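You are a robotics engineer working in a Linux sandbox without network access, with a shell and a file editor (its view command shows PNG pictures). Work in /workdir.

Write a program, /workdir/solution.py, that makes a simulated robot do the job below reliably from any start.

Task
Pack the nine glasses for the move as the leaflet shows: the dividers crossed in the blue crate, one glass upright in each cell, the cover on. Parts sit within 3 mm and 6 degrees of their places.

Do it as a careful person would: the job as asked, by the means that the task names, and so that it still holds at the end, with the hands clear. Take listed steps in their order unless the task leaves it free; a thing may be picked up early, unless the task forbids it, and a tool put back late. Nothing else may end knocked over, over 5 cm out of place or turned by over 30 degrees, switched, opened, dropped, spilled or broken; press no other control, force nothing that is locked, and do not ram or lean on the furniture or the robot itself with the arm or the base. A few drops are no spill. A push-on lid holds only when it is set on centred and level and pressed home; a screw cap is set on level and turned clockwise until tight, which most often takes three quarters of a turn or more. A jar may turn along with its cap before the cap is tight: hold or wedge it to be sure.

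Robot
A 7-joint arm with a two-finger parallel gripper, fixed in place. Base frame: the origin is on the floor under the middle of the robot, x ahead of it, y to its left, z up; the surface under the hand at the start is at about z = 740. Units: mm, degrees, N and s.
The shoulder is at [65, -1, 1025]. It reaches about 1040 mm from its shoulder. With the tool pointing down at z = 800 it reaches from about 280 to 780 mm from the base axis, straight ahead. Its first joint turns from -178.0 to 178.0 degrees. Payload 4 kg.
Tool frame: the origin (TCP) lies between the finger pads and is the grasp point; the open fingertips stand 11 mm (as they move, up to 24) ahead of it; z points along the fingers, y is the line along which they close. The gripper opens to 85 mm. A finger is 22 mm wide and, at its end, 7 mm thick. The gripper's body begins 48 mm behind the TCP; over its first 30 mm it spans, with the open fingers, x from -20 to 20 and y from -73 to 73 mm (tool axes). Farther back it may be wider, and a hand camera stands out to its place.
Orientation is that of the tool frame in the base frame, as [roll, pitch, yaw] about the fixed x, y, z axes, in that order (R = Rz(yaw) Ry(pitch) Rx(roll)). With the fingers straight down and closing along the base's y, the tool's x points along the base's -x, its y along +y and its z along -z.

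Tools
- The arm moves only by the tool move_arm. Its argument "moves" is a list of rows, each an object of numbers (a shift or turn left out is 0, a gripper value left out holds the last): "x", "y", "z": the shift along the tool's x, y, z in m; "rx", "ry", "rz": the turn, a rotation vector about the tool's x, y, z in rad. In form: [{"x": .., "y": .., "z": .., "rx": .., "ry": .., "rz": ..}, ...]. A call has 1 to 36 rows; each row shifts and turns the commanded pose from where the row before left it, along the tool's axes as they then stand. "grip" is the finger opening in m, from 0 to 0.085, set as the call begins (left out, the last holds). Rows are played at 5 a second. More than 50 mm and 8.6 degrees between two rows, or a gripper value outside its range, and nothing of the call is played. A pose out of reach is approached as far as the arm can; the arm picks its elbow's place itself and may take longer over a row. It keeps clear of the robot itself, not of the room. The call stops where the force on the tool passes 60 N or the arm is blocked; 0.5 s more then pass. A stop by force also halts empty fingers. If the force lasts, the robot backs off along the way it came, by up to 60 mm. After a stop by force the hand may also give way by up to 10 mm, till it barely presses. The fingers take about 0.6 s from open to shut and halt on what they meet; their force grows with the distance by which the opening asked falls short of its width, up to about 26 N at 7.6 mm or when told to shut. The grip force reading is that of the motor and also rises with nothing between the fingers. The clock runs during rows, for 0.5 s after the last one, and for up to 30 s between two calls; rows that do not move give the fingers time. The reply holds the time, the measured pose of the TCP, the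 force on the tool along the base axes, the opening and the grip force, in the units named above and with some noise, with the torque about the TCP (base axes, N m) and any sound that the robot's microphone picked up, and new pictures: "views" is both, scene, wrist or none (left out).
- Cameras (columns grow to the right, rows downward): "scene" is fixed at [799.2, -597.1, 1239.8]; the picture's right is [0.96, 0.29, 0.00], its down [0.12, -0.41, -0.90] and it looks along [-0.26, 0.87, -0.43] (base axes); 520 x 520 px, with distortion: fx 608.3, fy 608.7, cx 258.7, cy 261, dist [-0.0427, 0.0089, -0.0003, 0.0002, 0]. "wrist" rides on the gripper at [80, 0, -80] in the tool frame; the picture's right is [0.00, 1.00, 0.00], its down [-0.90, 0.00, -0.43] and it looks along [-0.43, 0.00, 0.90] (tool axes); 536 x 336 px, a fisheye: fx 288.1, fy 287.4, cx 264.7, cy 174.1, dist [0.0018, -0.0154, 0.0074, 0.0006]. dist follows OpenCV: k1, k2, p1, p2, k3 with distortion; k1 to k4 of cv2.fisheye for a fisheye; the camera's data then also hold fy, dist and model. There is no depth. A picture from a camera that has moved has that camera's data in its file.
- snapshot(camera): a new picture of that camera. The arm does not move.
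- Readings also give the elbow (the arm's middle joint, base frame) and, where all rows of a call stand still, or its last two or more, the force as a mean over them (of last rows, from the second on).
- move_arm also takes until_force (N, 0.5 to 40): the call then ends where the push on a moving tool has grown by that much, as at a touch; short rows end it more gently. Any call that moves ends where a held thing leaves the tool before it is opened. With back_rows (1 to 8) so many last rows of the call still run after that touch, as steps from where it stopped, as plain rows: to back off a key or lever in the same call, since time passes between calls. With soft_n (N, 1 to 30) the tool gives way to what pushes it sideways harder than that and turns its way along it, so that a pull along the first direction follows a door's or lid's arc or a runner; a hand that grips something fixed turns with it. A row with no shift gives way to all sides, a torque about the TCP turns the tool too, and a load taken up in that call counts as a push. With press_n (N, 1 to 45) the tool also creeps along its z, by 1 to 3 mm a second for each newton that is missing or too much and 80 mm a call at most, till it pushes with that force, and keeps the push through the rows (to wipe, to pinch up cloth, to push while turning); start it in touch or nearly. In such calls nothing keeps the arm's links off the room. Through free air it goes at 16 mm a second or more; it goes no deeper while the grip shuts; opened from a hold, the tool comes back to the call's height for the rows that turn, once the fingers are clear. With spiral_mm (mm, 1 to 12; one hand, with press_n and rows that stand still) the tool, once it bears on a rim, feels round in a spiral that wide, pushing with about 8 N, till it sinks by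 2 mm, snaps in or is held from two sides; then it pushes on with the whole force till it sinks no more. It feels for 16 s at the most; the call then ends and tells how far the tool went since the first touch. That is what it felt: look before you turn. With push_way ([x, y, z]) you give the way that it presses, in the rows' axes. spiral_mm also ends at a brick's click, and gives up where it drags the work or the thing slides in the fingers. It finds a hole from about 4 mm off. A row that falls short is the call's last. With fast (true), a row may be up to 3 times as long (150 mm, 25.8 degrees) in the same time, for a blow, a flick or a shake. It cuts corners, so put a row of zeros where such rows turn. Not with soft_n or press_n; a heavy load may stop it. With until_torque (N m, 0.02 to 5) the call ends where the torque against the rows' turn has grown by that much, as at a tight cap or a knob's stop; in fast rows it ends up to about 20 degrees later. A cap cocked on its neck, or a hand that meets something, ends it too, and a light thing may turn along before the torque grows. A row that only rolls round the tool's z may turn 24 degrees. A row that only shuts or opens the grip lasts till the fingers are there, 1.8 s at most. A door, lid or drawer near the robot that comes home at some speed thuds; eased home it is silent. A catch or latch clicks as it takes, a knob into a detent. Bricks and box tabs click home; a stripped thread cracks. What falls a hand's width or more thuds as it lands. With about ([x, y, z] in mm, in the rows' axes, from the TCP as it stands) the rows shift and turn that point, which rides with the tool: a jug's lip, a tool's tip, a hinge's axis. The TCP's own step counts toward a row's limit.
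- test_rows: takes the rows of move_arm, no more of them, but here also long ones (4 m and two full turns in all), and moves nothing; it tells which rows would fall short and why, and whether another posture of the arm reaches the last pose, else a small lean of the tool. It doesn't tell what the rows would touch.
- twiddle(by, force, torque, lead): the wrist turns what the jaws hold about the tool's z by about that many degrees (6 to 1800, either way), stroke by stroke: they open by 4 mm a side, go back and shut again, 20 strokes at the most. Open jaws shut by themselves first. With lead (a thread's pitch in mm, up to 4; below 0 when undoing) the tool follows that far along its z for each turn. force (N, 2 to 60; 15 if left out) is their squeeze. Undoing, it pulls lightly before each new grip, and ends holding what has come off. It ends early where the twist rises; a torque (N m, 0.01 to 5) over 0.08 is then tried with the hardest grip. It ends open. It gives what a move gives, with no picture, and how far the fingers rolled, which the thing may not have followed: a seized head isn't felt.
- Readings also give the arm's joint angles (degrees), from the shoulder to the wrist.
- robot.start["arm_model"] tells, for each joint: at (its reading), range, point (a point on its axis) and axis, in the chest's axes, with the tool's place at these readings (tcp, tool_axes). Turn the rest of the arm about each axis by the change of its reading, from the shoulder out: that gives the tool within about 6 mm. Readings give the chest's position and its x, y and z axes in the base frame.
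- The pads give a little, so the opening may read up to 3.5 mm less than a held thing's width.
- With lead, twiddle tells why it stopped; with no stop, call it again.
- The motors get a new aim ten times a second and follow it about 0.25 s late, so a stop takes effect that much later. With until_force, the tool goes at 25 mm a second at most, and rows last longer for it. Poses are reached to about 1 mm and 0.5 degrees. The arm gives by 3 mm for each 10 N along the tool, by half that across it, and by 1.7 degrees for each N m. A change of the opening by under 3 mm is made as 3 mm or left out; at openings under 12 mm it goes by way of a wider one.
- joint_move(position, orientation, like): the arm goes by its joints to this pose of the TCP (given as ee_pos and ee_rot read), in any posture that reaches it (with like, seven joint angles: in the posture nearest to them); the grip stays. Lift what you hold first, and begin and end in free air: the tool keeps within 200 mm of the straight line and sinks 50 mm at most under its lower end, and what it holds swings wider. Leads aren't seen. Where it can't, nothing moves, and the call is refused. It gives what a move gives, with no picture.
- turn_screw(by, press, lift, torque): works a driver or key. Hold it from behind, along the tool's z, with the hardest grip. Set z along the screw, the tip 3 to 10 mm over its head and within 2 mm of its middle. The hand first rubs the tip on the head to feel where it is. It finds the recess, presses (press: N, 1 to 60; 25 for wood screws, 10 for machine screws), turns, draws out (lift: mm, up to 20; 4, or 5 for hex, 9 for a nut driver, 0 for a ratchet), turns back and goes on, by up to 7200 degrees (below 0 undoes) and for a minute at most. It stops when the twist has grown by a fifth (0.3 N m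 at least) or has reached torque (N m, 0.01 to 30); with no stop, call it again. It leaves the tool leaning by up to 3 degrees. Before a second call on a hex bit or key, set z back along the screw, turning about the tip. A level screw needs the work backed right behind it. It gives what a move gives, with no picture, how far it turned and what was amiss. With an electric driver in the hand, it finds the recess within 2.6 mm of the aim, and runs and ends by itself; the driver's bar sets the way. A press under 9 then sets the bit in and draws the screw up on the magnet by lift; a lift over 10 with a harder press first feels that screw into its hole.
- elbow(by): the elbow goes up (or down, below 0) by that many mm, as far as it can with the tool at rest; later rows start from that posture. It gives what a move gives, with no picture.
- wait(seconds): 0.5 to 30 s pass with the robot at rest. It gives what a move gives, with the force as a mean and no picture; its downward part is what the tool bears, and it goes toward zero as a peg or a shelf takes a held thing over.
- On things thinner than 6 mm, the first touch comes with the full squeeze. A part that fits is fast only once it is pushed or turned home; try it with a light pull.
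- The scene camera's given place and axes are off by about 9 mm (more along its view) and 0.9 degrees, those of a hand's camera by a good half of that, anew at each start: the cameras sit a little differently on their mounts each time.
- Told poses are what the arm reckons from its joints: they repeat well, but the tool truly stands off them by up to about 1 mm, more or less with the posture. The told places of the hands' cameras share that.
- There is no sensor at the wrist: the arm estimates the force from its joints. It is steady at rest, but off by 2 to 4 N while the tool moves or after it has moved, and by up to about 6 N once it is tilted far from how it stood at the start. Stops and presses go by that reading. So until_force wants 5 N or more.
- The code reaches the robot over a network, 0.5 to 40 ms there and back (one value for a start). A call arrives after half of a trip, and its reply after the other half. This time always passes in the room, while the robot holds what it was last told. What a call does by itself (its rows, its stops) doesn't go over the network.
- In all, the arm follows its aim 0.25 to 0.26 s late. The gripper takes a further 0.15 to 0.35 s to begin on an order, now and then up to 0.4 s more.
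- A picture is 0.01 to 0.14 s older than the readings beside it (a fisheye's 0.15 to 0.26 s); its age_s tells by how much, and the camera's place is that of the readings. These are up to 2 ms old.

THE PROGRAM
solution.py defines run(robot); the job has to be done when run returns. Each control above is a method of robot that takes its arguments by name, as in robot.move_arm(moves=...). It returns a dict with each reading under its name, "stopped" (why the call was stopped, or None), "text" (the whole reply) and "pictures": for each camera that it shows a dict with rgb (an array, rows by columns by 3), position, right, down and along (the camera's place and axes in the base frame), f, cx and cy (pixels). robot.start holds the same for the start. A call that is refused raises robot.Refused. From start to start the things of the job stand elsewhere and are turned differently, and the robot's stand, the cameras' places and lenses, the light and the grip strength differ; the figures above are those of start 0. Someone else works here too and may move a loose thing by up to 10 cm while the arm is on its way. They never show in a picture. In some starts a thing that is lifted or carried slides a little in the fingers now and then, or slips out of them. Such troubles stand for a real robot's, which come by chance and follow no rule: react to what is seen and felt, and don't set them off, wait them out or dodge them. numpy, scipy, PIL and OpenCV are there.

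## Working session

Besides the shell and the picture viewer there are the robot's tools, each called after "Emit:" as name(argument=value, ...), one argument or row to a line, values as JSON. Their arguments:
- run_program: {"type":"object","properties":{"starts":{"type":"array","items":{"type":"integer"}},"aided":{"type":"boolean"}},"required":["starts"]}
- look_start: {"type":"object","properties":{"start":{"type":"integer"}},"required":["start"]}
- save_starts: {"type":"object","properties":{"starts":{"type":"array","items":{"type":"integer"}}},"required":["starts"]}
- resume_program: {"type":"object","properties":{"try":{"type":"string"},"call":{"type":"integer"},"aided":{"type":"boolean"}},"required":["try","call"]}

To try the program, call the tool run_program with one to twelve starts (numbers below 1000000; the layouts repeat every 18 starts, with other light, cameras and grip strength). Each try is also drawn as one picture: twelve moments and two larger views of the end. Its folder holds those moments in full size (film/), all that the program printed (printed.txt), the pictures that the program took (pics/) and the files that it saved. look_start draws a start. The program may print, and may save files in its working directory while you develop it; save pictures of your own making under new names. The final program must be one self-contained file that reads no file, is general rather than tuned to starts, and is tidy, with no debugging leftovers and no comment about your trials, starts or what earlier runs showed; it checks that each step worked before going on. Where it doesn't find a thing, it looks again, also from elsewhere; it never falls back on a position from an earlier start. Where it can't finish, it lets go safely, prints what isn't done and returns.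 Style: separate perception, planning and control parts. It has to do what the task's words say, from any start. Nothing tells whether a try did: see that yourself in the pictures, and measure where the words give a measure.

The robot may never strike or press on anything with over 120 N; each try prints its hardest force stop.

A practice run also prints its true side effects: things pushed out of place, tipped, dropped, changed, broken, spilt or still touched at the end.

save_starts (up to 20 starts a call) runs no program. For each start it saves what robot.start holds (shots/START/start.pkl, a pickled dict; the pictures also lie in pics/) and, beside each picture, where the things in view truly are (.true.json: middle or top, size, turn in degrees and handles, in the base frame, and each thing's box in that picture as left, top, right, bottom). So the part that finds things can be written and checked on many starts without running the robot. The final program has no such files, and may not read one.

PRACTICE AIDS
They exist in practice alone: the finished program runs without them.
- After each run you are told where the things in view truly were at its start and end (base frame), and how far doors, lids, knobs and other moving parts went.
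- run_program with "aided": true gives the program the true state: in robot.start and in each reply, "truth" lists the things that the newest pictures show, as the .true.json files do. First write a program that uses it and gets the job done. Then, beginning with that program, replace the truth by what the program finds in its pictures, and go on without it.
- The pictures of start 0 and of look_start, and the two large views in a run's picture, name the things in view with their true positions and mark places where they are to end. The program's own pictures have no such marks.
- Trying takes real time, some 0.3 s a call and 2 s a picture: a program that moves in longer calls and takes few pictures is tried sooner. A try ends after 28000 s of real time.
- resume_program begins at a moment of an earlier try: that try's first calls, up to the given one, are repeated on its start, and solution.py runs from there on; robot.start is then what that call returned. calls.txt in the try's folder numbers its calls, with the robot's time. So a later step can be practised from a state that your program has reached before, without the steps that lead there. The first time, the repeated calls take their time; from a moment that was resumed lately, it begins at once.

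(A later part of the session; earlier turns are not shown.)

```bash
cd /workdir; ls; ls dev dev/parts; wc -l dev/parts/*.py
```

```text
dev
pics
runs
shots
solution.py
start0
v
dev:
_all.py
aided1.py
base0.py
bias.pkl
bias.py
bias2.py
bias3.py
build.py
cal.pkl
cal1.py
cal2.py
cam0.py
cellstat.py
chan.py
debug.py
e1.py
ed.py
inj1.py
inj2.py
inj3.py
inj4.py
inj5.py
inj6.py
inj7.py
inj8.py
inj9.py
lib.py
mont.py
parts
parts_008
parts_012
parts_016
parts_025
parts_027
score.py
shape.py
slots.pkl
slots.py
slots2.py
t.py
t_cal.py
t_cells.py
t_cov.py
t_dend.py
t_dend2.py
t_dfind.py
t_dims.py
t_div.py
t_fallen.py
t_flat.py
t_gclose.py
t_gdims.py
t_gfind.py
t_green.py
t_held.py
t_held2.py
t_miss.py
t_plan.py
t_q.py
t_reach.py
t_seat.py
t_slots.py
t_survey.py
t_x.py
x004.npy

dev/parts:
camera.py
consts.py
control.py
cover.py
crate.py
dividers.py
geom.py
glasses.py
head.py
job.py
plan.py
shapes.py
  206 dev/parts/camera.py
   53 dev/parts/consts.py
  126 dev/parts/control.py
   32 dev/parts/cover.py
   62 dev/parts/crate.py
   69 dev/parts/dividers.py
   90 dev/parts/geom.py
  137 dev/parts/glasses.py
   11 dev/parts/head.py
  564 dev/parts/job.py
  253 dev/parts/plan.py
   86 dev/parts/shapes.py
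 1689 total
```

```bash
cd /workdir/dev; cat parts/head.py parts/consts.py parts/geom.py parts/shapes.py parts/camera.py
```

```text
"""Packs nine glasses into a crate: two pairs of crossed dividers, one glass to each cell, then the cover."""

from contextlib import suppress
from functools import partial
from itertools import product

import cv2
import numpy as np
from scipy import ndimage
from scipy.optimize import differential_evolution, least_squares
from scipy.spatial.transform import Rotation
# --------------------------------------------------------------------------------------
# Sizes (mm) and settings
# --------------------------------------------------------------------------------------

# The kit. The crate's frame has its origin in the middle of the rim and its x axis towards the rack of dividers.
TABLE_GUESS, BOARD_THICKNESS = 740.0, 12.0
RIM_HEIGHT, RIM_HALF, BASE_HALF = 52.4, 90.85, 93.0
LEDGE_DEPTH, LEDGE_HALF, FLOOR_DEPTH = 20.7, 99.75, 47.4
CELL_PITCH, GLASS_PITCH = 59.0, 59.3
DIVIDER_LENGTH, DIVIDER_HEIGHT, DIVIDER_THICKNESS, DIVIDER_CUT = 173.0, 50.0, 4.0, 4.0
GLASS_RADIUS, GLASS_FOOT, GLASS_HEIGHT = 24.9, 23.2, 77.5
COVER_HALF, COVER_HEIGHT, COVER_SEAT = 96.6, 56.0, 37.6
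KNOB_RADIUS, KNOB_STEM, KNOB_HEIGHT = 18.45, 15.2, 28.0

# In the crate's frame: the room for the hand, the stage on which lying glasses are stood up,
# and the height over the rim that clears everything on the bench.
BENCH_LOW, BENCH_HIGH = np.array([-575.0, -600.0]), np.array([700.0, 280.0])
STAGE_MIDDLE, STAGE_HALF = np.array([-260.0, 0.0]), np.array([80.0, 120.0])
CLEAR_HEIGHT = 44.0

# How far the parts are lifted, and how far over their seats they are lined up.
DIVIDER_RISE, DIVIDER_HOVER = CLEAR_HEIGHT + RIM_HEIGHT, DIVIDER_HEIGHT + 10
GLASS_HOVER = CLEAR_HEIGHT + FLOOR_DEPTH
COVER_HOVER = CLEAR_HEIGHT + COVER_HEIGHT - COVER_SEAT

# The arm's plain posture (its joints from the second on), and how far over the rim the hand then stands.
PLAIN_POSTURE, HOME_HEIGHT = (15.0, 0.0, 95.0, 0.0, 70.0, 0.0), 200.0

# The leans of the fingers that a grasp may have, and the turns at which they fit between packed glasses.
TILTS, DIAGONALS = (0, 6, 12, 18), (45, 135, 225, 315)

# Finger openings for going round a divider (standing, flat, overhanging), a glass (across, by its ends) and the knob.
DIVIDER_OPENING, FLAT_OPENING, SCOOP_OPENING = 18.0, 58.0, 66.0
GLASS_OPENING, END_OPENING = 66.0, 85.0
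KNOB_OPENING = 62.0

# How far a fallen divider is laid over the cover's edge, so that a finger can get under it.
OVERHANG = 19.0

# With the hand's camera calibrated on the crate, a part looks this much lower than the hand finds it.
LOOKS_LOWER = 1.4

# For each colour channel: the least fall across a part's outline that counts as an edge, per pixel.
LEAST_FALL = {"blue": 4.0, "brown": 4.0, "green": 1.3, "light": 2.5}

# Views of the crate for calibration (turn, distance, tilt, offset to the side), and spots round it to look down on.
CALIBRATION_VIEWS = [(120, 200, 25, 0), (60, 200, 0, 0), (0, 260, 25, 90), (0, 260, 25, -90), (-60, 200, 0, 0),
                     (-120, 200, 25, 0)]
RACK_SPOTS = [(130, -45), (250, -45)]
BENCH_SPOTS = [(260, -90), (200, 90), (0, -110), (-200, 90), (-260, -110), (-420, 90), (-460, -100)]

# Slanted views of a spot (turn, tilt), from which a glass in any attitude can be made out.
ALL_ROUND_VIEWS = [(-135, 10), (-90, -12), (-35, -5), (35, -5), (90, -12), (135, 10)]
# --------------------------------------------------------------------------------------
# Geometry
# --------------------------------------------------------------------------------------

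UP = np.array([0.0, 0.0, 1.0])


def wrap(angle, period=360.0):
    return (angle + period / 2) % period - period / 2


def angle_of(vector):
    return np.degrees(np.arctan2(vector[1], vector[0]))


def unit(vector):
    return vector / np.linalg.norm(vector, axis=-1, keepdims=True)


def direction(angle):
    return turn_z(angle)[:, 0]


def turn_z(angle):
    c, s = np.cos(np.radians(angle)), np.sin(np.radians(angle))
    return np.array([[c, -s, 0], [s, c, 0], [0, 0, 1.0]])


def turn_by(degrees):
    return Rotation.from_rotvec(np.radians(degrees)).as_matrix()


class Pose:
    """A rigid placement: axes R and origin p."""

    def __init__(self, R, p):
        self.R, self.p = np.array(R, float), np.array(p, float)

    def __matmul__(self, other):
        return Pose(self.R @ other.R, self.R @ other.p + self.p)

    def __call__(self, points):
        return np.asarray(points, float) @ self.R.T + self.p

    def inverse(self):
        return Pose(self.R.T, -self.R.T @ self.p)

    def shifted(self, shift):
        return Pose(self.R, self.p + shift)

    def raised(self, rise):
        return self.shifted(rise * UP)

    def at_height(self, z):
        return self.raised(z - self.p[2])

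    def backed(self, distance):
        """For a tool pose: drawn back along the fingers."""
        return self.shifted(-distance * self.R[:, 2])

    def nudged(self, change):
        """Shifted by change[:3] along, and turned by change[3:] about, its own axes."""
        return self @ Pose(turn_by(change[3:]), change[:3])

    @property
    def angle(self):
        return np.degrees(Rotation.from_matrix(self.R).magnitude())

    @property
    def yaw(self):
        return angle_of(self.R[:, 0])

    @property
    def heading(self):
        """For a tool pose: the side on which the hand's camera stands."""
        return angle_of([self.R[0, 0] - self.R[1, 1], self.R[1, 0] + self.R[0, 1]])

    @property
    def lean(self):
        """For a tool pose: the turn that takes the fingers from straight down to where they point."""
        return Rotation.from_matrix(self.R @ tool_pose(self.p, self.heading).R.T).as_rotvec(degrees=True)


def level(point, yaw=0.0):
    return Pose(turn_z(yaw), point)


def tool_pose(point, heading, tilt=0.0):
    """The tool pointing down, its fingers leaning towards the heading by tilt."""
    return Pose(turn_z(heading) @ np.diag([1.0, -1.0, -1.0]) @ turn_by([0, tilt, 0]), point)
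# --------------------------------------------------------------------------------------
# Shapes of the parts and of the hand
# --------------------------------------------------------------------------------------

class Solid:
    """A convex body given as a stack of rings, whose outline can be looked for in pictures."""

    def __init__(self, rings, spacing, seams=True):
        rings = np.array(rings, float)
        self.corners = rings.reshape(-1, 3)
        self.middle = self.corners.mean(axis=0)
        after = np.roll(rings, -1, axis=1)
        sides = unit(np.cross(after[:-1] - rings[:-1], rings[1:] - rings[:-1]))
        sides *= np.sign(np.sum(sides * (rings[:-1] - self.middle), axis=-1, keepdims=True))
        cap = np.broadcast_to(unit(rings[-1].mean(axis=0) - rings[0].mean(axis=0)), sides[:1].shape)
        faces = np.concatenate([-cap, sides, cap])
        edges = [(rings, after, faces[:-1], faces[1:])]
        if seams:
            edges.append((rings[:-1], rings[1:], sides, np.roll(sides, 1, axis=1)))
        samples = []
        for group in edges:
            for a, b, left, right in zip(*(part.reshape(-1, 3) for part in group)):
                length = np.linalg.norm(b - a)
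                count = max(1, int(round(length / spacing)))
                samples += [(a + (b - a) * (k + 0.5) / count, (b - a) / length, left, right) for k in range(count)]
        self.points, self.tangents, self.left, self.right = np.array(samples).transpose(1, 0, 2)

    def outline(self, eye):
        """Points of the outline as seen from eye, with their tangents and outward directions."""
        sight = unit(self.points - eye)
        on = np.sum(sight * self.left, axis=1) * np.sum(sight * self.right, axis=1) < 0
        on &= np.abs(np.sum(sight * self.tangents, axis=1)) < 0.95
        outward = unit(np.cross(self.tangents[on], sight[on]))
        outward *= np.sign(np.sum(outward * (self.points[on] - self.middle), axis=1, keepdims=True))
        return self.points[on], self.tangents[on], outward


def rectangle(x, y, z):
    return [(x, y, z), (-x, y, z), (-x, -y, z), (x, -y, z)]


def square(half, z):
    return rectangle(half, half, z)


def circle(radius, z, count=48):
    angles = np.linspace(0, 2 * np.pi, count, endpoint=False)
    return np.column_stack([radius * np.cos(angles), radius * np.sin(angles), np.full(count, float(z))])


def divider_face(y):
    x, z, cut = DIVIDER_LENGTH / 2, DIVIDER_HEIGHT / 2, DIVIDER_CUT
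    half = [(x - cut, -z), (x, cut - z), (x, z - cut), (x - cut, z)]
    return [(side * a, y, side * b) for side in (1, -1) for a, b in half]


CRATE = Solid([square(BASE_HALF, -RIM_HEIGHT), square(LEDGE_HALF, -LEDGE_DEPTH - 6),
               square(LEDGE_HALF, -LEDGE_DEPTH), square(RIM_HALF, 0)], 4.0, seams=False)
CRATE_WALLS = Solid([square(RIM_HALF, -depth) for depth in range(45, 0, -7)], 8.0, seams=False)
DIVIDER = Solid([divider_face(-DIVIDER_THICKNESS / 2), divider_face(DIVIDER_THICKNESS / 2)], 1.3)
DIVIDER_TOP = Solid([rectangle(DIVIDER_LENGTH / 2 - 2, DIVIDER_THICKNESS / 2, DIVIDER_HEIGHT / 2 - depth)
                     for depth in (2.3, 2)], 1.3, seams=False)
GLASS = Solid([circle(GLASS_FOOT, -GLASS_HEIGHT / 2), circle(GLASS_RADIUS, GLASS_HEIGHT / 2)], 2.5)
GLASS_RIM = Solid([circle(GLASS_RADIUS, GLASS_HEIGHT / 2 - depth) for depth in (0.3, 0)], 2.5, seams=False)
COVER = Solid([square(COVER_HALF, -COVER_HEIGHT), square(COVER_HALF, 0)], 4.0)
KNOB = Solid([circle(KNOB_STEM, 0), circle(KNOB_RADIUS, KNOB_HEIGHT - 8), circle(KNOB_RADIUS, KNOB_HEIGHT - 3.4),
              circle(KNOB_STEM, KNOB_HEIGHT)], 2.5, seams=False)


def fingertip(opening):
    """How far the fingertips stand ahead of the tool's origin."""
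    return np.sqrt(57.15 ** 2 - (opening / 2 - 5.1) ** 2) - 32.3


def hand_boxes(opening):
    """The hand as boxes (low corner, high corner) in the tool's frame; the fingers come first."""
    half, tip = opening / 2, fingertip(opening)
    right = np.array([[(-11, half, tip - 37), (11, half + 7, tip)],
                      [(-13.5, half, tip - 50), (13.5, half + 16, tip - 32)],
                      [(-19.5, half, tip - 62), (19.5, half + 24, tip - 41)],
                      [(-19.5, half / 2, -50), (19.5, half + 31, tip - 52)]])
    left = np.where([False, True, False], -right[:, ::-1], right)
    body = [[(-20, -half - 31, -80), (20, half + 31, -48)], [(-46, -46, -310), (46, 46, -80)],
            [(-65, -20, -105), (-20, 20, -55)], [(40, -20, -110), (100, 20, -66)],
            [(40, -48, -165), (92, 48, -130)]]
    return np.concatenate([right, left, body])
# --------------------------------------------------------------------------------------
# Perception: pictures and the fitting of outlines
# --------------------------------------------------------------------------------------

def told_pose(picture):
    axes = np.column_stack([picture["right"], picture["down"], picture["along"]])
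    return Pose(Rotation.from_matrix(axes).as_matrix(), picture["position"])


class View:
    """One picture, split into colour channels, with the camera and the hand as they stood.

    seat is the camera's told place on the tool; mount is how far it truly sits off that place.
    """

    def __init__(self, picture, seat, opening, mount):
        self.told = told_pose(picture)
        self.fisheye = picture["model"] == "fisheye"
        self.focal = np.array([picture["f"], picture["fy"]])
        self.centre = np.array([picture["cx"], picture["cy"]])
        self.dist = np.array(picture["dist"])
        self.tool, self.opening = self.told @ seat.inverse(), opening
        self.camera = self.told.nudged(mount) if self.fisheye else self.told
        red, green, blue = balanced(picture["rgb"]).transpose(2, 0, 1)
        self.light = (red + green + blue) / 3
        self.green = green - (red + blue) / 2
        self.blue = blue - red
        self.brown = red - blue
        self.size = np.array(red.shape[::-1])

    def share(self, channel):
        """A colour channel as a share of the brightness."""
        colour, light = (cv2.GaussianBlur(image, (0, 0), 1.0) for image in (getattr(self, channel), self.light))
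        return colour / (light + 15)

    def project(self, points):
        """The pixels at which points show."""
        q = (np.asarray(points) - self.camera.p) @ self.camera.R
        r = np.hypot(q[..., 0], q[..., 1]) + 1e-9
        return q[..., :2] * (self.bend(np.arctan2(r, q[..., 2])) / r)[..., None] * self.focal + self.centre

    def bend(self, angle):
        """Distance from the picture's centre, in focal lengths, of a ray at this angle to the axis."""
        k = self.dist
        if self.fisheye:
            s = np.minimum(angle, 1.4) ** 2
            return angle * (1 + s * (k[0] + s * (k[1] + s * (k[2] + s * k[3]))))
        r = np.tan(np.minimum(angle, 1.0))
        return r * (1 + r * r * (k[0] + r * r * k[1]))

    def rays(self, pixels):
        """The directions, in the base frame, in which pixels look."""
        q = (np.asarray(pixels, float) - self.centre) / self.focal
        r = np.hypot(q[..., 0], q[..., 1]) + 1e-9
        angles = np.linspace(0, 1.4 if self.fisheye else 0.9, 600)
        angle = np.interp(r, self.bend(angles), angles)
        local = np.concatenate([q * (np.sin(angle) / r)[..., None], np.cos(angle)[..., None]], axis=-1)
        return local @ self.camera.R.T

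    def on_level(self, pixels, z):
        """Where the rays through these pixels meet the height z."""
        rays = self.rays(pixels)
        return self.camera.p + rays * ((z - self.camera.p[2]) / np.minimum(rays[..., 2:], -1e-3))

    def inside(self, pixels, margin=3):
        return np.all((pixels >= margin) & (pixels <= self.size - 1 - margin), axis=-1)

    def hidden(self, points, margin=1.0):
        """Which of these points the fingers hide."""
        to_tool = self.tool.inverse()
        eye = to_tool(self.camera.p)
        sight = to_tool(points) - eye
        sight = np.where(np.abs(sight) < 1e-6, 1e-6, sight)
        hit = np.zeros(sight.shape[:-1], bool)
        for low, high in hand_boxes(self.opening)[:9]:
            a, b = (low - margin - eye) / sight, (high + margin - eye) / sight
            near, far = np.minimum(a, b).max(axis=-1), np.maximum(a, b).min(axis=-1)
            hit |= (near < far) & (near > 0) & (near < 1)
        return hit

    def sees(self, points):
        return self.inside(self.project(points)) & ~self.hidden(points)

    def covered(self, bodies):
        """The part of the picture that convex bodies take up, each given by points on it."""
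        mask = np.zeros(self.size[::-1], np.uint8)
        for points in bodies:
            outline = np.clip(self.project(points), -2000, 2000)
            cv2.fillConvexPoly(mask, cv2.convexHull(outline.astype(np.int32)), 1)
        return mask > 0

    def read(self, image, points):
        """An image's values at points that lie beyond the hand; not a number where they are out of sight."""
        coarse = np.mgrid[2:self.size[0]:4, 2:self.size[1]:4].T
        blocked = self.hidden(self.camera.p + 400 * self.rays(coarse), 2.0)
        pixels = self.project(points)
        seen = self.inside(pixels) & (sample(blocked.astype(np.float32), (pixels - 2) / 4) == 0)
        return np.where(seen, sample(image, pixels), np.nan)


def balanced(rgb):
    """The picture with its grey surfaces made neutral."""
    rgb = np.asarray(rgb, np.float32)
    pixels = cv2.blur(rgb, (3, 3))[::3, ::3].reshape(-1, 3)
    pixels = pixels[(pixels.min(axis=1) > 20) & (pixels.max(axis=1) < 245)]
    casts, cast = np.log(pixels / pixels[:, 1:2]), np.zeros(3, np.float32)
    for tolerance in (0.25, 0.15, 0.1, 0.1):
        grey = casts[np.abs(casts - cast).max(axis=1) < tolerance]
        if len(grey) > 200:
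            cast = np.median(grey, axis=0)
    return rgb * np.exp(-cast)


def sample(image, pixels):
    return ndimage.map_coordinates(image, [pixels[..., 1], pixels[..., 0]], order=1, mode="nearest")


def grid(frame, half_x, half_y, step):
    """Points on the frame's plane, in rows along its x axis."""
    x, y = np.meshgrid(np.arange(-half_x, half_x + 0.1, step), np.arange(-half_y, half_y + 0.1, step))
    return frame(np.stack([x, y, 0 * x], axis=-1))


def agreed(layers, least=2):
    """The lowest value that the views give for each point, or zero if too few of them see it."""
    layers = np.array(layers)
    seen = np.isfinite(layers)
    return np.where(seen.sum(axis=0) >= least, np.where(seen, layers, np.inf).min(axis=0), 0).astype(np.float32)


class Edges:
    """The places in one view where the outline of a part was found near where it was expected."""

    def __init__(self, view, solid, channel, pose, reach):
        points, tangents, outward = solid.outline(pose.inverse()(view.camera.p))
        seen = view.sees(pose(points))
        points, tangents, outward = points[seen], tangents[seen], outward[seen]
        pixels = view.project(pose(points))
        along = unit(view.project(pose(points + 0.1 * tangents)) - pixels)
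        across = along[:, ::-1] * [1, -1]
        across *= np.sign(np.sum(across * (view.project(pose(points + 0.1 * outward)) - pixels), axis=1, keepdims=True))
        steps = np.arange(-reach - 3, reach + 3.01, 0.5)
        lines = pixels[:, None] + steps[:, None] * across[:, None]
        profile = sum(sample(getattr(view, channel), lines + side * along[:, None]) for side in (-1, 0, 1)) / 3
        fall = -2 * ndimage.gaussian_filter1d(profile, 1.8, axis=1, order=1, mode="nearest")
        if channel == "light":
            fall = np.abs(fall)
        peaks = (fall >= np.roll(fall, 1, axis=1)) & (fall > np.roll(fall, -1, axis=1)) & (np.abs(steps) <= reach)
        peaks &= (fall > LEAST_FALL[channel]) & view.inside(lines, 2)
        if channel in ("blue", "brown"):
            peaks &= np.roll(profile, 4, axis=1) > 2 * LEAST_FALL[channel]
            peaks &= np.roll(profile, -5, axis=1) < 0.5 * np.roll(profile, 4, axis=1)
        found = peaks.any(axis=1)
        best = np.argmax(peaks * fall * np.exp(-0.5 * (steps / reach) ** 2), axis=1)[found]
        before, at, after = (fall[found][np.arange(len(best)), best + k] for k in (-1, 0, 1))
        offset = steps[best] + 0.25 * (before - after) / (before - 2 * at + after - 1e-9)
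        self.view, self.expected = view, len(points)
        self.points, self.across = points[found], across[found]
        self.pixels = pixels[found] + offset[:, None] * self.across

    def misses(self, pose):
        return np.sum((self.view.project(pose(self.points)) - self.pixels) * self.across, axis=1)


class Fit:
    """Moves a part from a guess until its outline lies on the edges in the views.

    slack tells how far the guess may be off, along and about the part's own axes (mm, degrees; 0 fixes it).
    match is the share of the visible outline that ends on an edge, for the piece in view that fits worst.
    """

    def __init__(self, views, parts, guess, slack, reaches=(8, 4, 2)):
        slack = np.asarray(slack, float)
        free = np.eye(6)[slack > 0] * slack

        def errors(values):
            pose = guess.nudged(values @ free)
            misses = np.concatenate([edge.misses(pose) for edge in edges]) / scale
            return np.r_[np.sign(misses) * np.sqrt(np.log1p(misses ** 2)) * scale, values]

        values, self.pose = np.zeros(len(free)), guess
        for reach in reaches:
            edges = [Edges(view, solid, channel, self.pose, reach) for view in views for solid, channel in parts]
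            scale = max(1.0, reach / 4)
            values = least_squares(errors, values, max_nfev=12, x_scale="jac").x
            self.pose = guess.nudged(values @ free)
        counts = [(np.sum(np.exp(-0.5 * edge.misses(self.pose) ** 2)), edge.expected) for edge in edges]
        counts = np.reshape(counts, (len(views), len(parts), 2)).sum(axis=0)
        self.match = min((hits / expected for hits, expected in counts if expected >= 15), default=0.0)


def search_pose(solid, cost, near, radius, lowest, angles):
    """The pose of a solid near a point that costs least; cost takes many axes and middles at once.

    lowest bounds the height of the solid's lowest corner, and angles its yaw, pitch and roll.
    """
    def placed(values):
        axes = Rotation.from_euler("ZYX", values[3:].T, degrees=True).as_matrix()
        return axes, values[:3].T - (axes[:, 2] @ solid.corners.T).min(axis=1, keepdims=True) * UP

    bounds = [(x - radius, x + radius) for x in near[:2]] + [lowest, *angles]
    best = differential_evolution(lambda values: cost(*placed(values)), bounds, strategy="rand1bin", maxiter=250,
                                  popsize=100, tol=0, polish=False, mutation=(0.3, 0.7), recombination=0.9,
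                                  updating="deferred", vectorized=True)
    axes, middles = placed(best.x[:, None])
    return Pose(axes[0], middles[0])
```

```bash
cd /workdir/dev; cat parts/crate.py parts/dividers.py parts/glasses.py parts/cover.py
```

```text
# --------------------------------------------------------------------------------------
# Perception: the crate, which also serves to calibrate the hand's camera
# --------------------------------------------------------------------------------------

def patches(mask, least):
    """The pixels of each connected patch of a mask, the largest first."""
    _, labels, stats, _ = cv2.connectedComponentsWithStats(mask.astype(np.uint8))
    order = [k for k in 1 + np.argsort(-stats[1:, cv2.CC_STAT_AREA]) if stats[k, cv2.CC_STAT_AREA] >= least]
    return [np.argwhere(labels == k)[:, ::-1] for k in order]


def over_crate(points, crate):
    return np.abs(crate.inverse()(points)[..., :2]).max(axis=-1) < RIM_HALF


def spot_crate(view, rim):
    """Roughly where the largest blue thing in a view stands."""
    blue = patches(view.share("blue") > 0.4, 400)
    return view.on_level(blue[0], rim - 20).mean(axis=0) + 20 * UP if blue else None


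def find_crate(view, rim):
    """The middle of the crate's rim and its turn, in a view from above."""
    for pixels in patches(view.share("blue") > 0.3, 2000)[:2]:
        middle, sides, angle = cv2.minAreaRect(view.on_level(pixels, rim - 10)[:, :2].astype(np.float32))
        if 160 < min(sides) and max(sides) < 240:
            fit = Fit([view], [(CRATE, "blue")], level([*middle, rim], angle), (20, 20, 15, 0, 0, 10), (14, 8, 4, 2))
            if fit.match > 0.5:
                return fit.pose
    return None


def calibrate(views, crate):
    """The camera's true seat on the hand and the crate's pose, from views of it all round."""
    slack = np.array([6, 6, 6, 0.6, 0.6, 0.6, 30, 30, 5, 10])

    def place(values):
        values = values * slack
        for view in views:
            view.camera = view.told.nudged(values[:6])
        return values[:6], crate @ level(values[6:9], values[9])

    def errors(values):
        pose = place(values)[1]
        misses = np.concatenate([edge.misses(pose) for edge in edges]) / scale
        return np.r_[np.sign(misses) * np.sqrt(np.log1p(misses ** 2)) * scale, values]

    values = np.zeros(len(slack))
    for reach in (22, 12, 6, 3, 2):
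        pose = place(values)[1]
        edges = [Edges(view, CRATE, "blue", pose, reach) for view in views]
        scale = max(0.5, reach / 4)
        values = least_squares(errors, values, max_nfev=15, x_scale="jac").x
    mount, pose = place(values)
    matches = [np.sum(np.abs(edge.misses(pose)) < 1.0) / max(edge.expected, 20) for edge in edges]
    return mount, pose, np.array(matches)


def refit_crate(views, crate, least=0.3):
    """The crate, which has a little play in its stops, as it stands in new views."""
    fit = Fit(views, [(CRATE, "blue")], crate, (1.5, 1.5, 0, 0, 0, 0.5), (5, 2))
    return fit.pose if fit.match > least else None
# --------------------------------------------------------------------------------------
# Perception: the dividers
# --------------------------------------------------------------------------------------

def on_edge(divider):
    return abs(divider.R[2, 1]) < 0.14


def find_dividers(views, crate):
    """The dividers that stand on edge beside the crate, square to it."""
    top = crate.p[2] - RIM_HEIGHT + DIVIDER_HEIGHT
    found = []
    for yaw in (crate.yaw, crate.yaw + 90):
        points = grid(level(crate.p, yaw).at_height(top), 400, 400, 1.0)
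        brown = agreed([view.read(view.brown, points) for view in views])
        strip, end = cv2.blur(brown, (int(DIVIDER_LENGTH), 3)), cv2.blur(brown, (20, 3))
        beside = np.maximum(np.roll(strip, 6, axis=0), np.roll(strip, -6, axis=0))
        beyond = np.maximum(np.roll(end, 100, axis=1), np.roll(end, -100, axis=1))
        score = strip - np.maximum(beside, beyond)
        while score.max() > 12:
            row, column = np.unravel_index(score.argmax(), score.shape)
            found.append((score.max(), level(points[row, column], yaw).raised(-DIVIDER_HEIGHT / 2)))
            score[max(row - 12, 0):row + 13, max(column - 150, 0):column + 151] = 0
    best = max((score for score, _ in found), default=0)
    return [pose for score, pose in found if score > 0.45 * best and not over_crate(pose.p, crate)]


def find_stray_divider(views, near, others, board):
    """A divider in any attitude near a point: the one that best accounts for the brown that the others leave."""
    face = np.array(list(product(np.linspace(-84, 84, 9), [0], np.linspace(-23, 23, 4))))
    bodies = [other(DIVIDER.points * [1.02, 1.6, 1.04]) for other in others]
    gains = []
    for view in views:
        brown = np.clip(view.share("brown") / 0.2 - 0.75, 0, 1) * (view.share("green") > -0.2)
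        gains.append(ndimage.gaussian_filter(brown * np.where(view.covered(bodies), 2.4, 3.0) - 2, 1.0))

    def cost(axes, middles):
        points = face @ axes.transpose(0, 2, 1) + middles[:, None]
        facing = [0.5 + np.abs(np.sum(axes[..., 1] * unit(middles - view.camera.p), axis=1)) for view in views]
        gain = [sample(image, view.project(points)).mean(axis=1) for view, image in zip(views, gains)]
        return -np.mean(np.multiply(facing, gain), axis=0)

    best = search_pose(DIVIDER, cost, near, 100, (board - 12, board + 58), [(-90, 90), (-25, 25), (-100, 100)])
    fit = Fit(views, [(DIVIDER, "brown")], best, (3, 3, 3, 5, 3, 3), (6, 3, 2))
    known = any(np.all(np.abs(other.inverse()(fit.pose(face))[:, 1:]) < (5, 36)) for other in others)
    return fit.pose.raised(LOOKS_LOWER) if fit.match > 0.5 and not known else None


def slots_up(views, divider, dimmed=0.62):
    """Whether the top edge of a divider is notched: at the places of its slots, its brown is dimmed to this share."""
    along = np.arange(-75.0, 75.1, 0.5)
    points = divider(np.outer(along, [1, 0, 0]) + (DIVIDER_HEIGHT / 2 - 8 * abs(divider.R[2, 1])) * UP)
    edge = agreed([view.read(view.brown, points) for view in views], least=1)
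    dips = [edge[np.abs(along - slot) < 6].min() for slot in (-CELL_PITCH / 2, CELL_PITCH / 2)]
    return bool(np.mean(dips) < dimmed * np.median(edge))


def fit_divider(views, guess):
    """Fits a divider whose height is known."""
    return Fit(views, [(DIVIDER, "brown")], guess, (3, 2, 0, 0, 0, 1.5), (12, 5, 2))


def fit_flat_divider(views, guess):
    return Fit(views, [(DIVIDER, "brown")], guess, (3, 0.5, 3, 0, 2, 0), (12, 5, 2))


def fit_divider_top(views, guess):
    """Fits the top edge of a divider, with its height and slope, to views from two sides."""
    return Fit(views, [(DIVIDER_TOP, "brown")], guess, (0, 2, 4, 0, 3, 2), (8, 4, 2))
# --------------------------------------------------------------------------------------
# Perception: the glasses
# --------------------------------------------------------------------------------------

def glass_pose(point, axis, side=UP):
    """A glass with its mouth along the axis, and its x axis as near to the side as can be."""
    y = unit(np.cross(axis, side))
    return Pose(np.column_stack([np.cross(y, axis), y, axis]), point)


def lying_pose(point, angle):
    """A glass on its side with its mouth towards the angle."""
    return glass_pose(point, unit(direction(angle) + (GLASS_RADIUS - GLASS_FOOT) / GLASS_HEIGHT * UP))


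def heights(glass):
    """The heights of a glass's lowest and highest points."""
    z = glass(GLASS.corners)[:, 2]
    return z.min(), z.max()


def stands(glass):
    return glass.R[2, 2] > 0.7


def perched(glass, board):
    """Whether a glass rests on other things, rather than standing or lying on the bench."""
    return heights(glass)[0] > board + 3 or 0.1 < abs(glass.R[2, 2]) < 0.995


def fit_green(views, solids, guess, slack, reaches):
    fit = Fit(views, [(solid, "green") for solid in solids], guess.raised(-LOOKS_LOWER), slack, reaches)
    fit.pose = fit.pose.raised(LOOKS_LOWER)
    return fit


def fit_glass(views, guess, board, slack, reaches, trust=0.0):
    """Fits a glass that is perched, or else rests on the board or on the table.

    Its taper tells which way a lying one points; the guess is overruled only by a match that is better by trust.
    """
    if perched(guess, board):
        return fit_green(views, [GLASS], guess, (1, 1, 1, 1, 1, 0), reaches[1:])
    if stands(guess):
        guesses, rise, free = [guess], GLASS_HEIGHT / 2, (slack, slack, 0, 0, 0, 0)
    else:
        guesses = [lying_pose(guess.p, angle_of(guess.R[:, 2]) + turn) for turn in (0, 180)]
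        rise, free = (GLASS_RADIUS + GLASS_FOOT) / 2, (0, slack, slack, slack, 0, 0)
    fits = [fit_green(views, [GLASS], pose.at_height(floor + rise), free, reaches)
            for pose in guesses for floor in (board, board - BOARD_THICKNESS)]
    return max(fits, key=lambda fit: fit.match + trust * (fit.pose.R[:, 2] @ guess.R[:, 2] > 0))


def glass_mask(view):
    """Where a view shows green glass, with the highlights on it filled in."""
    green = (view.share("green") > 0.075).astype(np.uint8)
    closed = cv2.morphologyEx(green, cv2.MORPH_CLOSE, np.ones((5, 5), np.uint8))
    return ndimage.binary_fill_holes(closed).astype(np.float32)


def find_glasses(views, crate):
    """The glasses outside the crate, standing or lying, from the space that is green in all views."""
    board, step = crate.p[2] - RIM_HEIGHT, 3.0
    points = grid(crate.at_height(board), 690, 300, step)
    outside = ~over_crate(points, crate)
    masks = [(view, glass_mask(view)) for view in views]
    low, middle, high = (outside * agreed([view.read(mask, points + rise * UP) for view, mask in masks], least)
                         for rise, least in ((18, 2), (40, 2), (62, 1)))
    x, y = np.meshgrid(*[np.arange(-15, 16) * step] * 2)
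    shapes = [(np.minimum(low, np.minimum(middle, high)), np.hypot(x, y) < 23, None)]
    for angle in range(0, 180, 10):
        c, s, _ = direction(angle)
        shapes.append((low, (np.abs(x * c + y * s) < 39) & (np.abs(y * c - x * s) < 24), crate.yaw + angle))
    scores = np.array([cv2.filter2D(image, -1, shape / shape.sum()) for image, shape, _ in shapes])
    scores[0] += 0.2 * (scores[0] > 0.6)
    fits = []
    while scores.max() > 0.7 and len(fits) < 40:
        kind, row, column = np.unravel_index(scores.argmax(), scores.shape)
        point, angle = points[row, column], shapes[kind][2]
        fit = fit_glass(views, level(point) if angle is None else lying_pose(point, angle), board, 8, (6, 3, 2))
        fits.append(fit)
        if fit.match > 0.7:
            scores[:, np.linalg.norm((points - fit.pose.p)[..., :2], axis=-1) < 42] = 0
        near = np.linalg.norm(points - point, axis=-1) < 12
        scores[slice(1) if angle is None else slice(1, None), near] = 0
    found = []
    for fit in sorted(fits, key=lambda fit: -fit.match):
        if fit.match > 0.5 and all(np.linalg.norm(fit.pose.p - other.p) > 42 for other in found):
            found.append(fit.pose)
    return found


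def find_perched_glass(views, near, others, board):
    """A glass in any attitude near a point: the one that best accounts for the green that the others leave."""
    body = np.concatenate([circle(GLASS_FOOT - 2, z, 8) for z in np.linspace(-36, 36, 4)])
    bodies = [other(GLASS.corners * 1.04) for other in others]
    gains = [ndimage.gaussian_filter(glass_mask(view) * np.where(view.covered(bodies), 2.2, 3.0) - 2, 1.0)
             for view in views]

    def cost(axes, middles):
        points = body @ axes.transpose(0, 2, 1) + middles[:, None]
        gain = np.mean([sample(image, view.project(points)) for view, image in zip(views, gains)], axis=0)
        for other in others:
            x, y, z = other.inverse()(points).transpose(2, 0, 1)
            gain -= (np.hypot(x, y) < GLASS_RADIUS) & (z < GLASS_HEIGHT / 2 - 4)
        return -gain.mean(axis=1)

    best = search_pose(GLASS, cost, near, 130, (board - 12, board + 86), [(-180, 180), (0, 90), (0, 0)])
    fit = max((fit_green(views, [GLASS], glass_pose(best.p, way * best.R[:, 2], best.R[:, 0]), (4, 4, 4, 6, 6, 0),
                         (8, 4, 2, 2)) for way in (1, -1)), key=lambda fit: fit.match)
    return glass_pose(fit.pose.p, fit.pose.R[:, 2]) if fit.match > 0.45 else None


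def fit_rim(views, guess):
    """Fits the rim of a glass that stands in a cell."""
    return fit_green(views, [GLASS_RIM], guess, (3, 3, 0, 0, 0, 0), (8, 4, 2))


def unknown_glass(view, glasses, around):
    """Whether there is green near a point that none of the known glasses accounts for."""
    known = view.covered(glass(GLASS.corners * 1.2) for glass in glasses)
    pixels = np.argwhere((view.share("green") > 0.11) & ~known)[:, ::-1]
    return np.sum(np.linalg.norm(view.on_level(pixels, around[2]) - around, axis=1) < 100) > 300


def fit_resting_glass(views, guess):
    """Fits a glass that rests at a known height between the fingers."""
    if stands(guess):
        return fit_green(views, [GLASS, GLASS_RIM], guess, (3, 3, 0, 0, 0, 0), (12, 5, 2))
    return fit_green(views, [GLASS], guess, (0, 3, 3, 2, 0, 0), (12, 5, 2))


def fit_held_glass(views, guess):
    """Fits a glass between pads that close along its y axis; it counts as slid only if that fits clearly better."""
    still = fit_green(views, [GLASS, GLASS_RIM], guess, (1, 0, 1, 0, 1, 0), (3, 2))
    slid = fit_green(views, [GLASS, GLASS_RIM], guess, (3, 0, 3, 0, 4, 0), (12, 5, 2))
    return slid if slid.match > still.match + 0.08 else still
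# --------------------------------------------------------------------------------------
# Perception: the cover
# --------------------------------------------------------------------------------------

def fit_cover(views, guess, slack, reaches):
    return Fit(views, [(COVER, "light"), (KNOB, "blue")], guess, slack, reaches)


def find_cover(views, crate):
    """The middle of the cover's top face and its turn, starting from its blue knob."""
    board, step = crate.p[2] - RIM_HEIGHT, 3.0
    masks = [(view.share("blue") > 0.25).astype(np.float32) for view in views]
    radius = np.hypot(*np.meshgrid(*[np.arange(-15, 16) * step] * 2))
    knob, around = radius < KNOB_RADIUS - 2, (radius > KNOB_RADIUS + 12) & (radius < 45)
    spots = []
    for rise in (0, 17, 34, 51):
        points = grid(crate.at_height(board + COVER_HEIGHT + KNOB_HEIGHT - 4 + rise), 690, 400, step)
        blue = agreed([view.read(mask, points) for view, mask in zip(views, masks)])
        score = cv2.filter2D(blue, -1, knob / knob.sum() - 2 * around / around.sum())
        spots.append((score.max(), points.reshape(-1, 3)[score.argmax()] + (4 - KNOB_HEIGHT) * UP))
    for score, point in sorted(spots, key=lambda spot: -spot[0]):
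        if score > 0.5:
            near = sorted(views, key=lambda view: np.linalg.norm(view.project(point) - view.centre))[:2]
            fit = max((fit_cover(near, level(point, yaw), (8, 8, 8, 3, 3, 8), (10, 5, 2)) for yaw in range(0, 90, 10)),
                      key=lambda fit: fit.match)
            if fit.match > 0.5:
                return fit.pose
    return None


def fit_held_cover(views, guess):
    return Fit(views, [(COVER, "light")], guess, (3, 3, 3, 3, 3, 3), (14, 6, 2))
```

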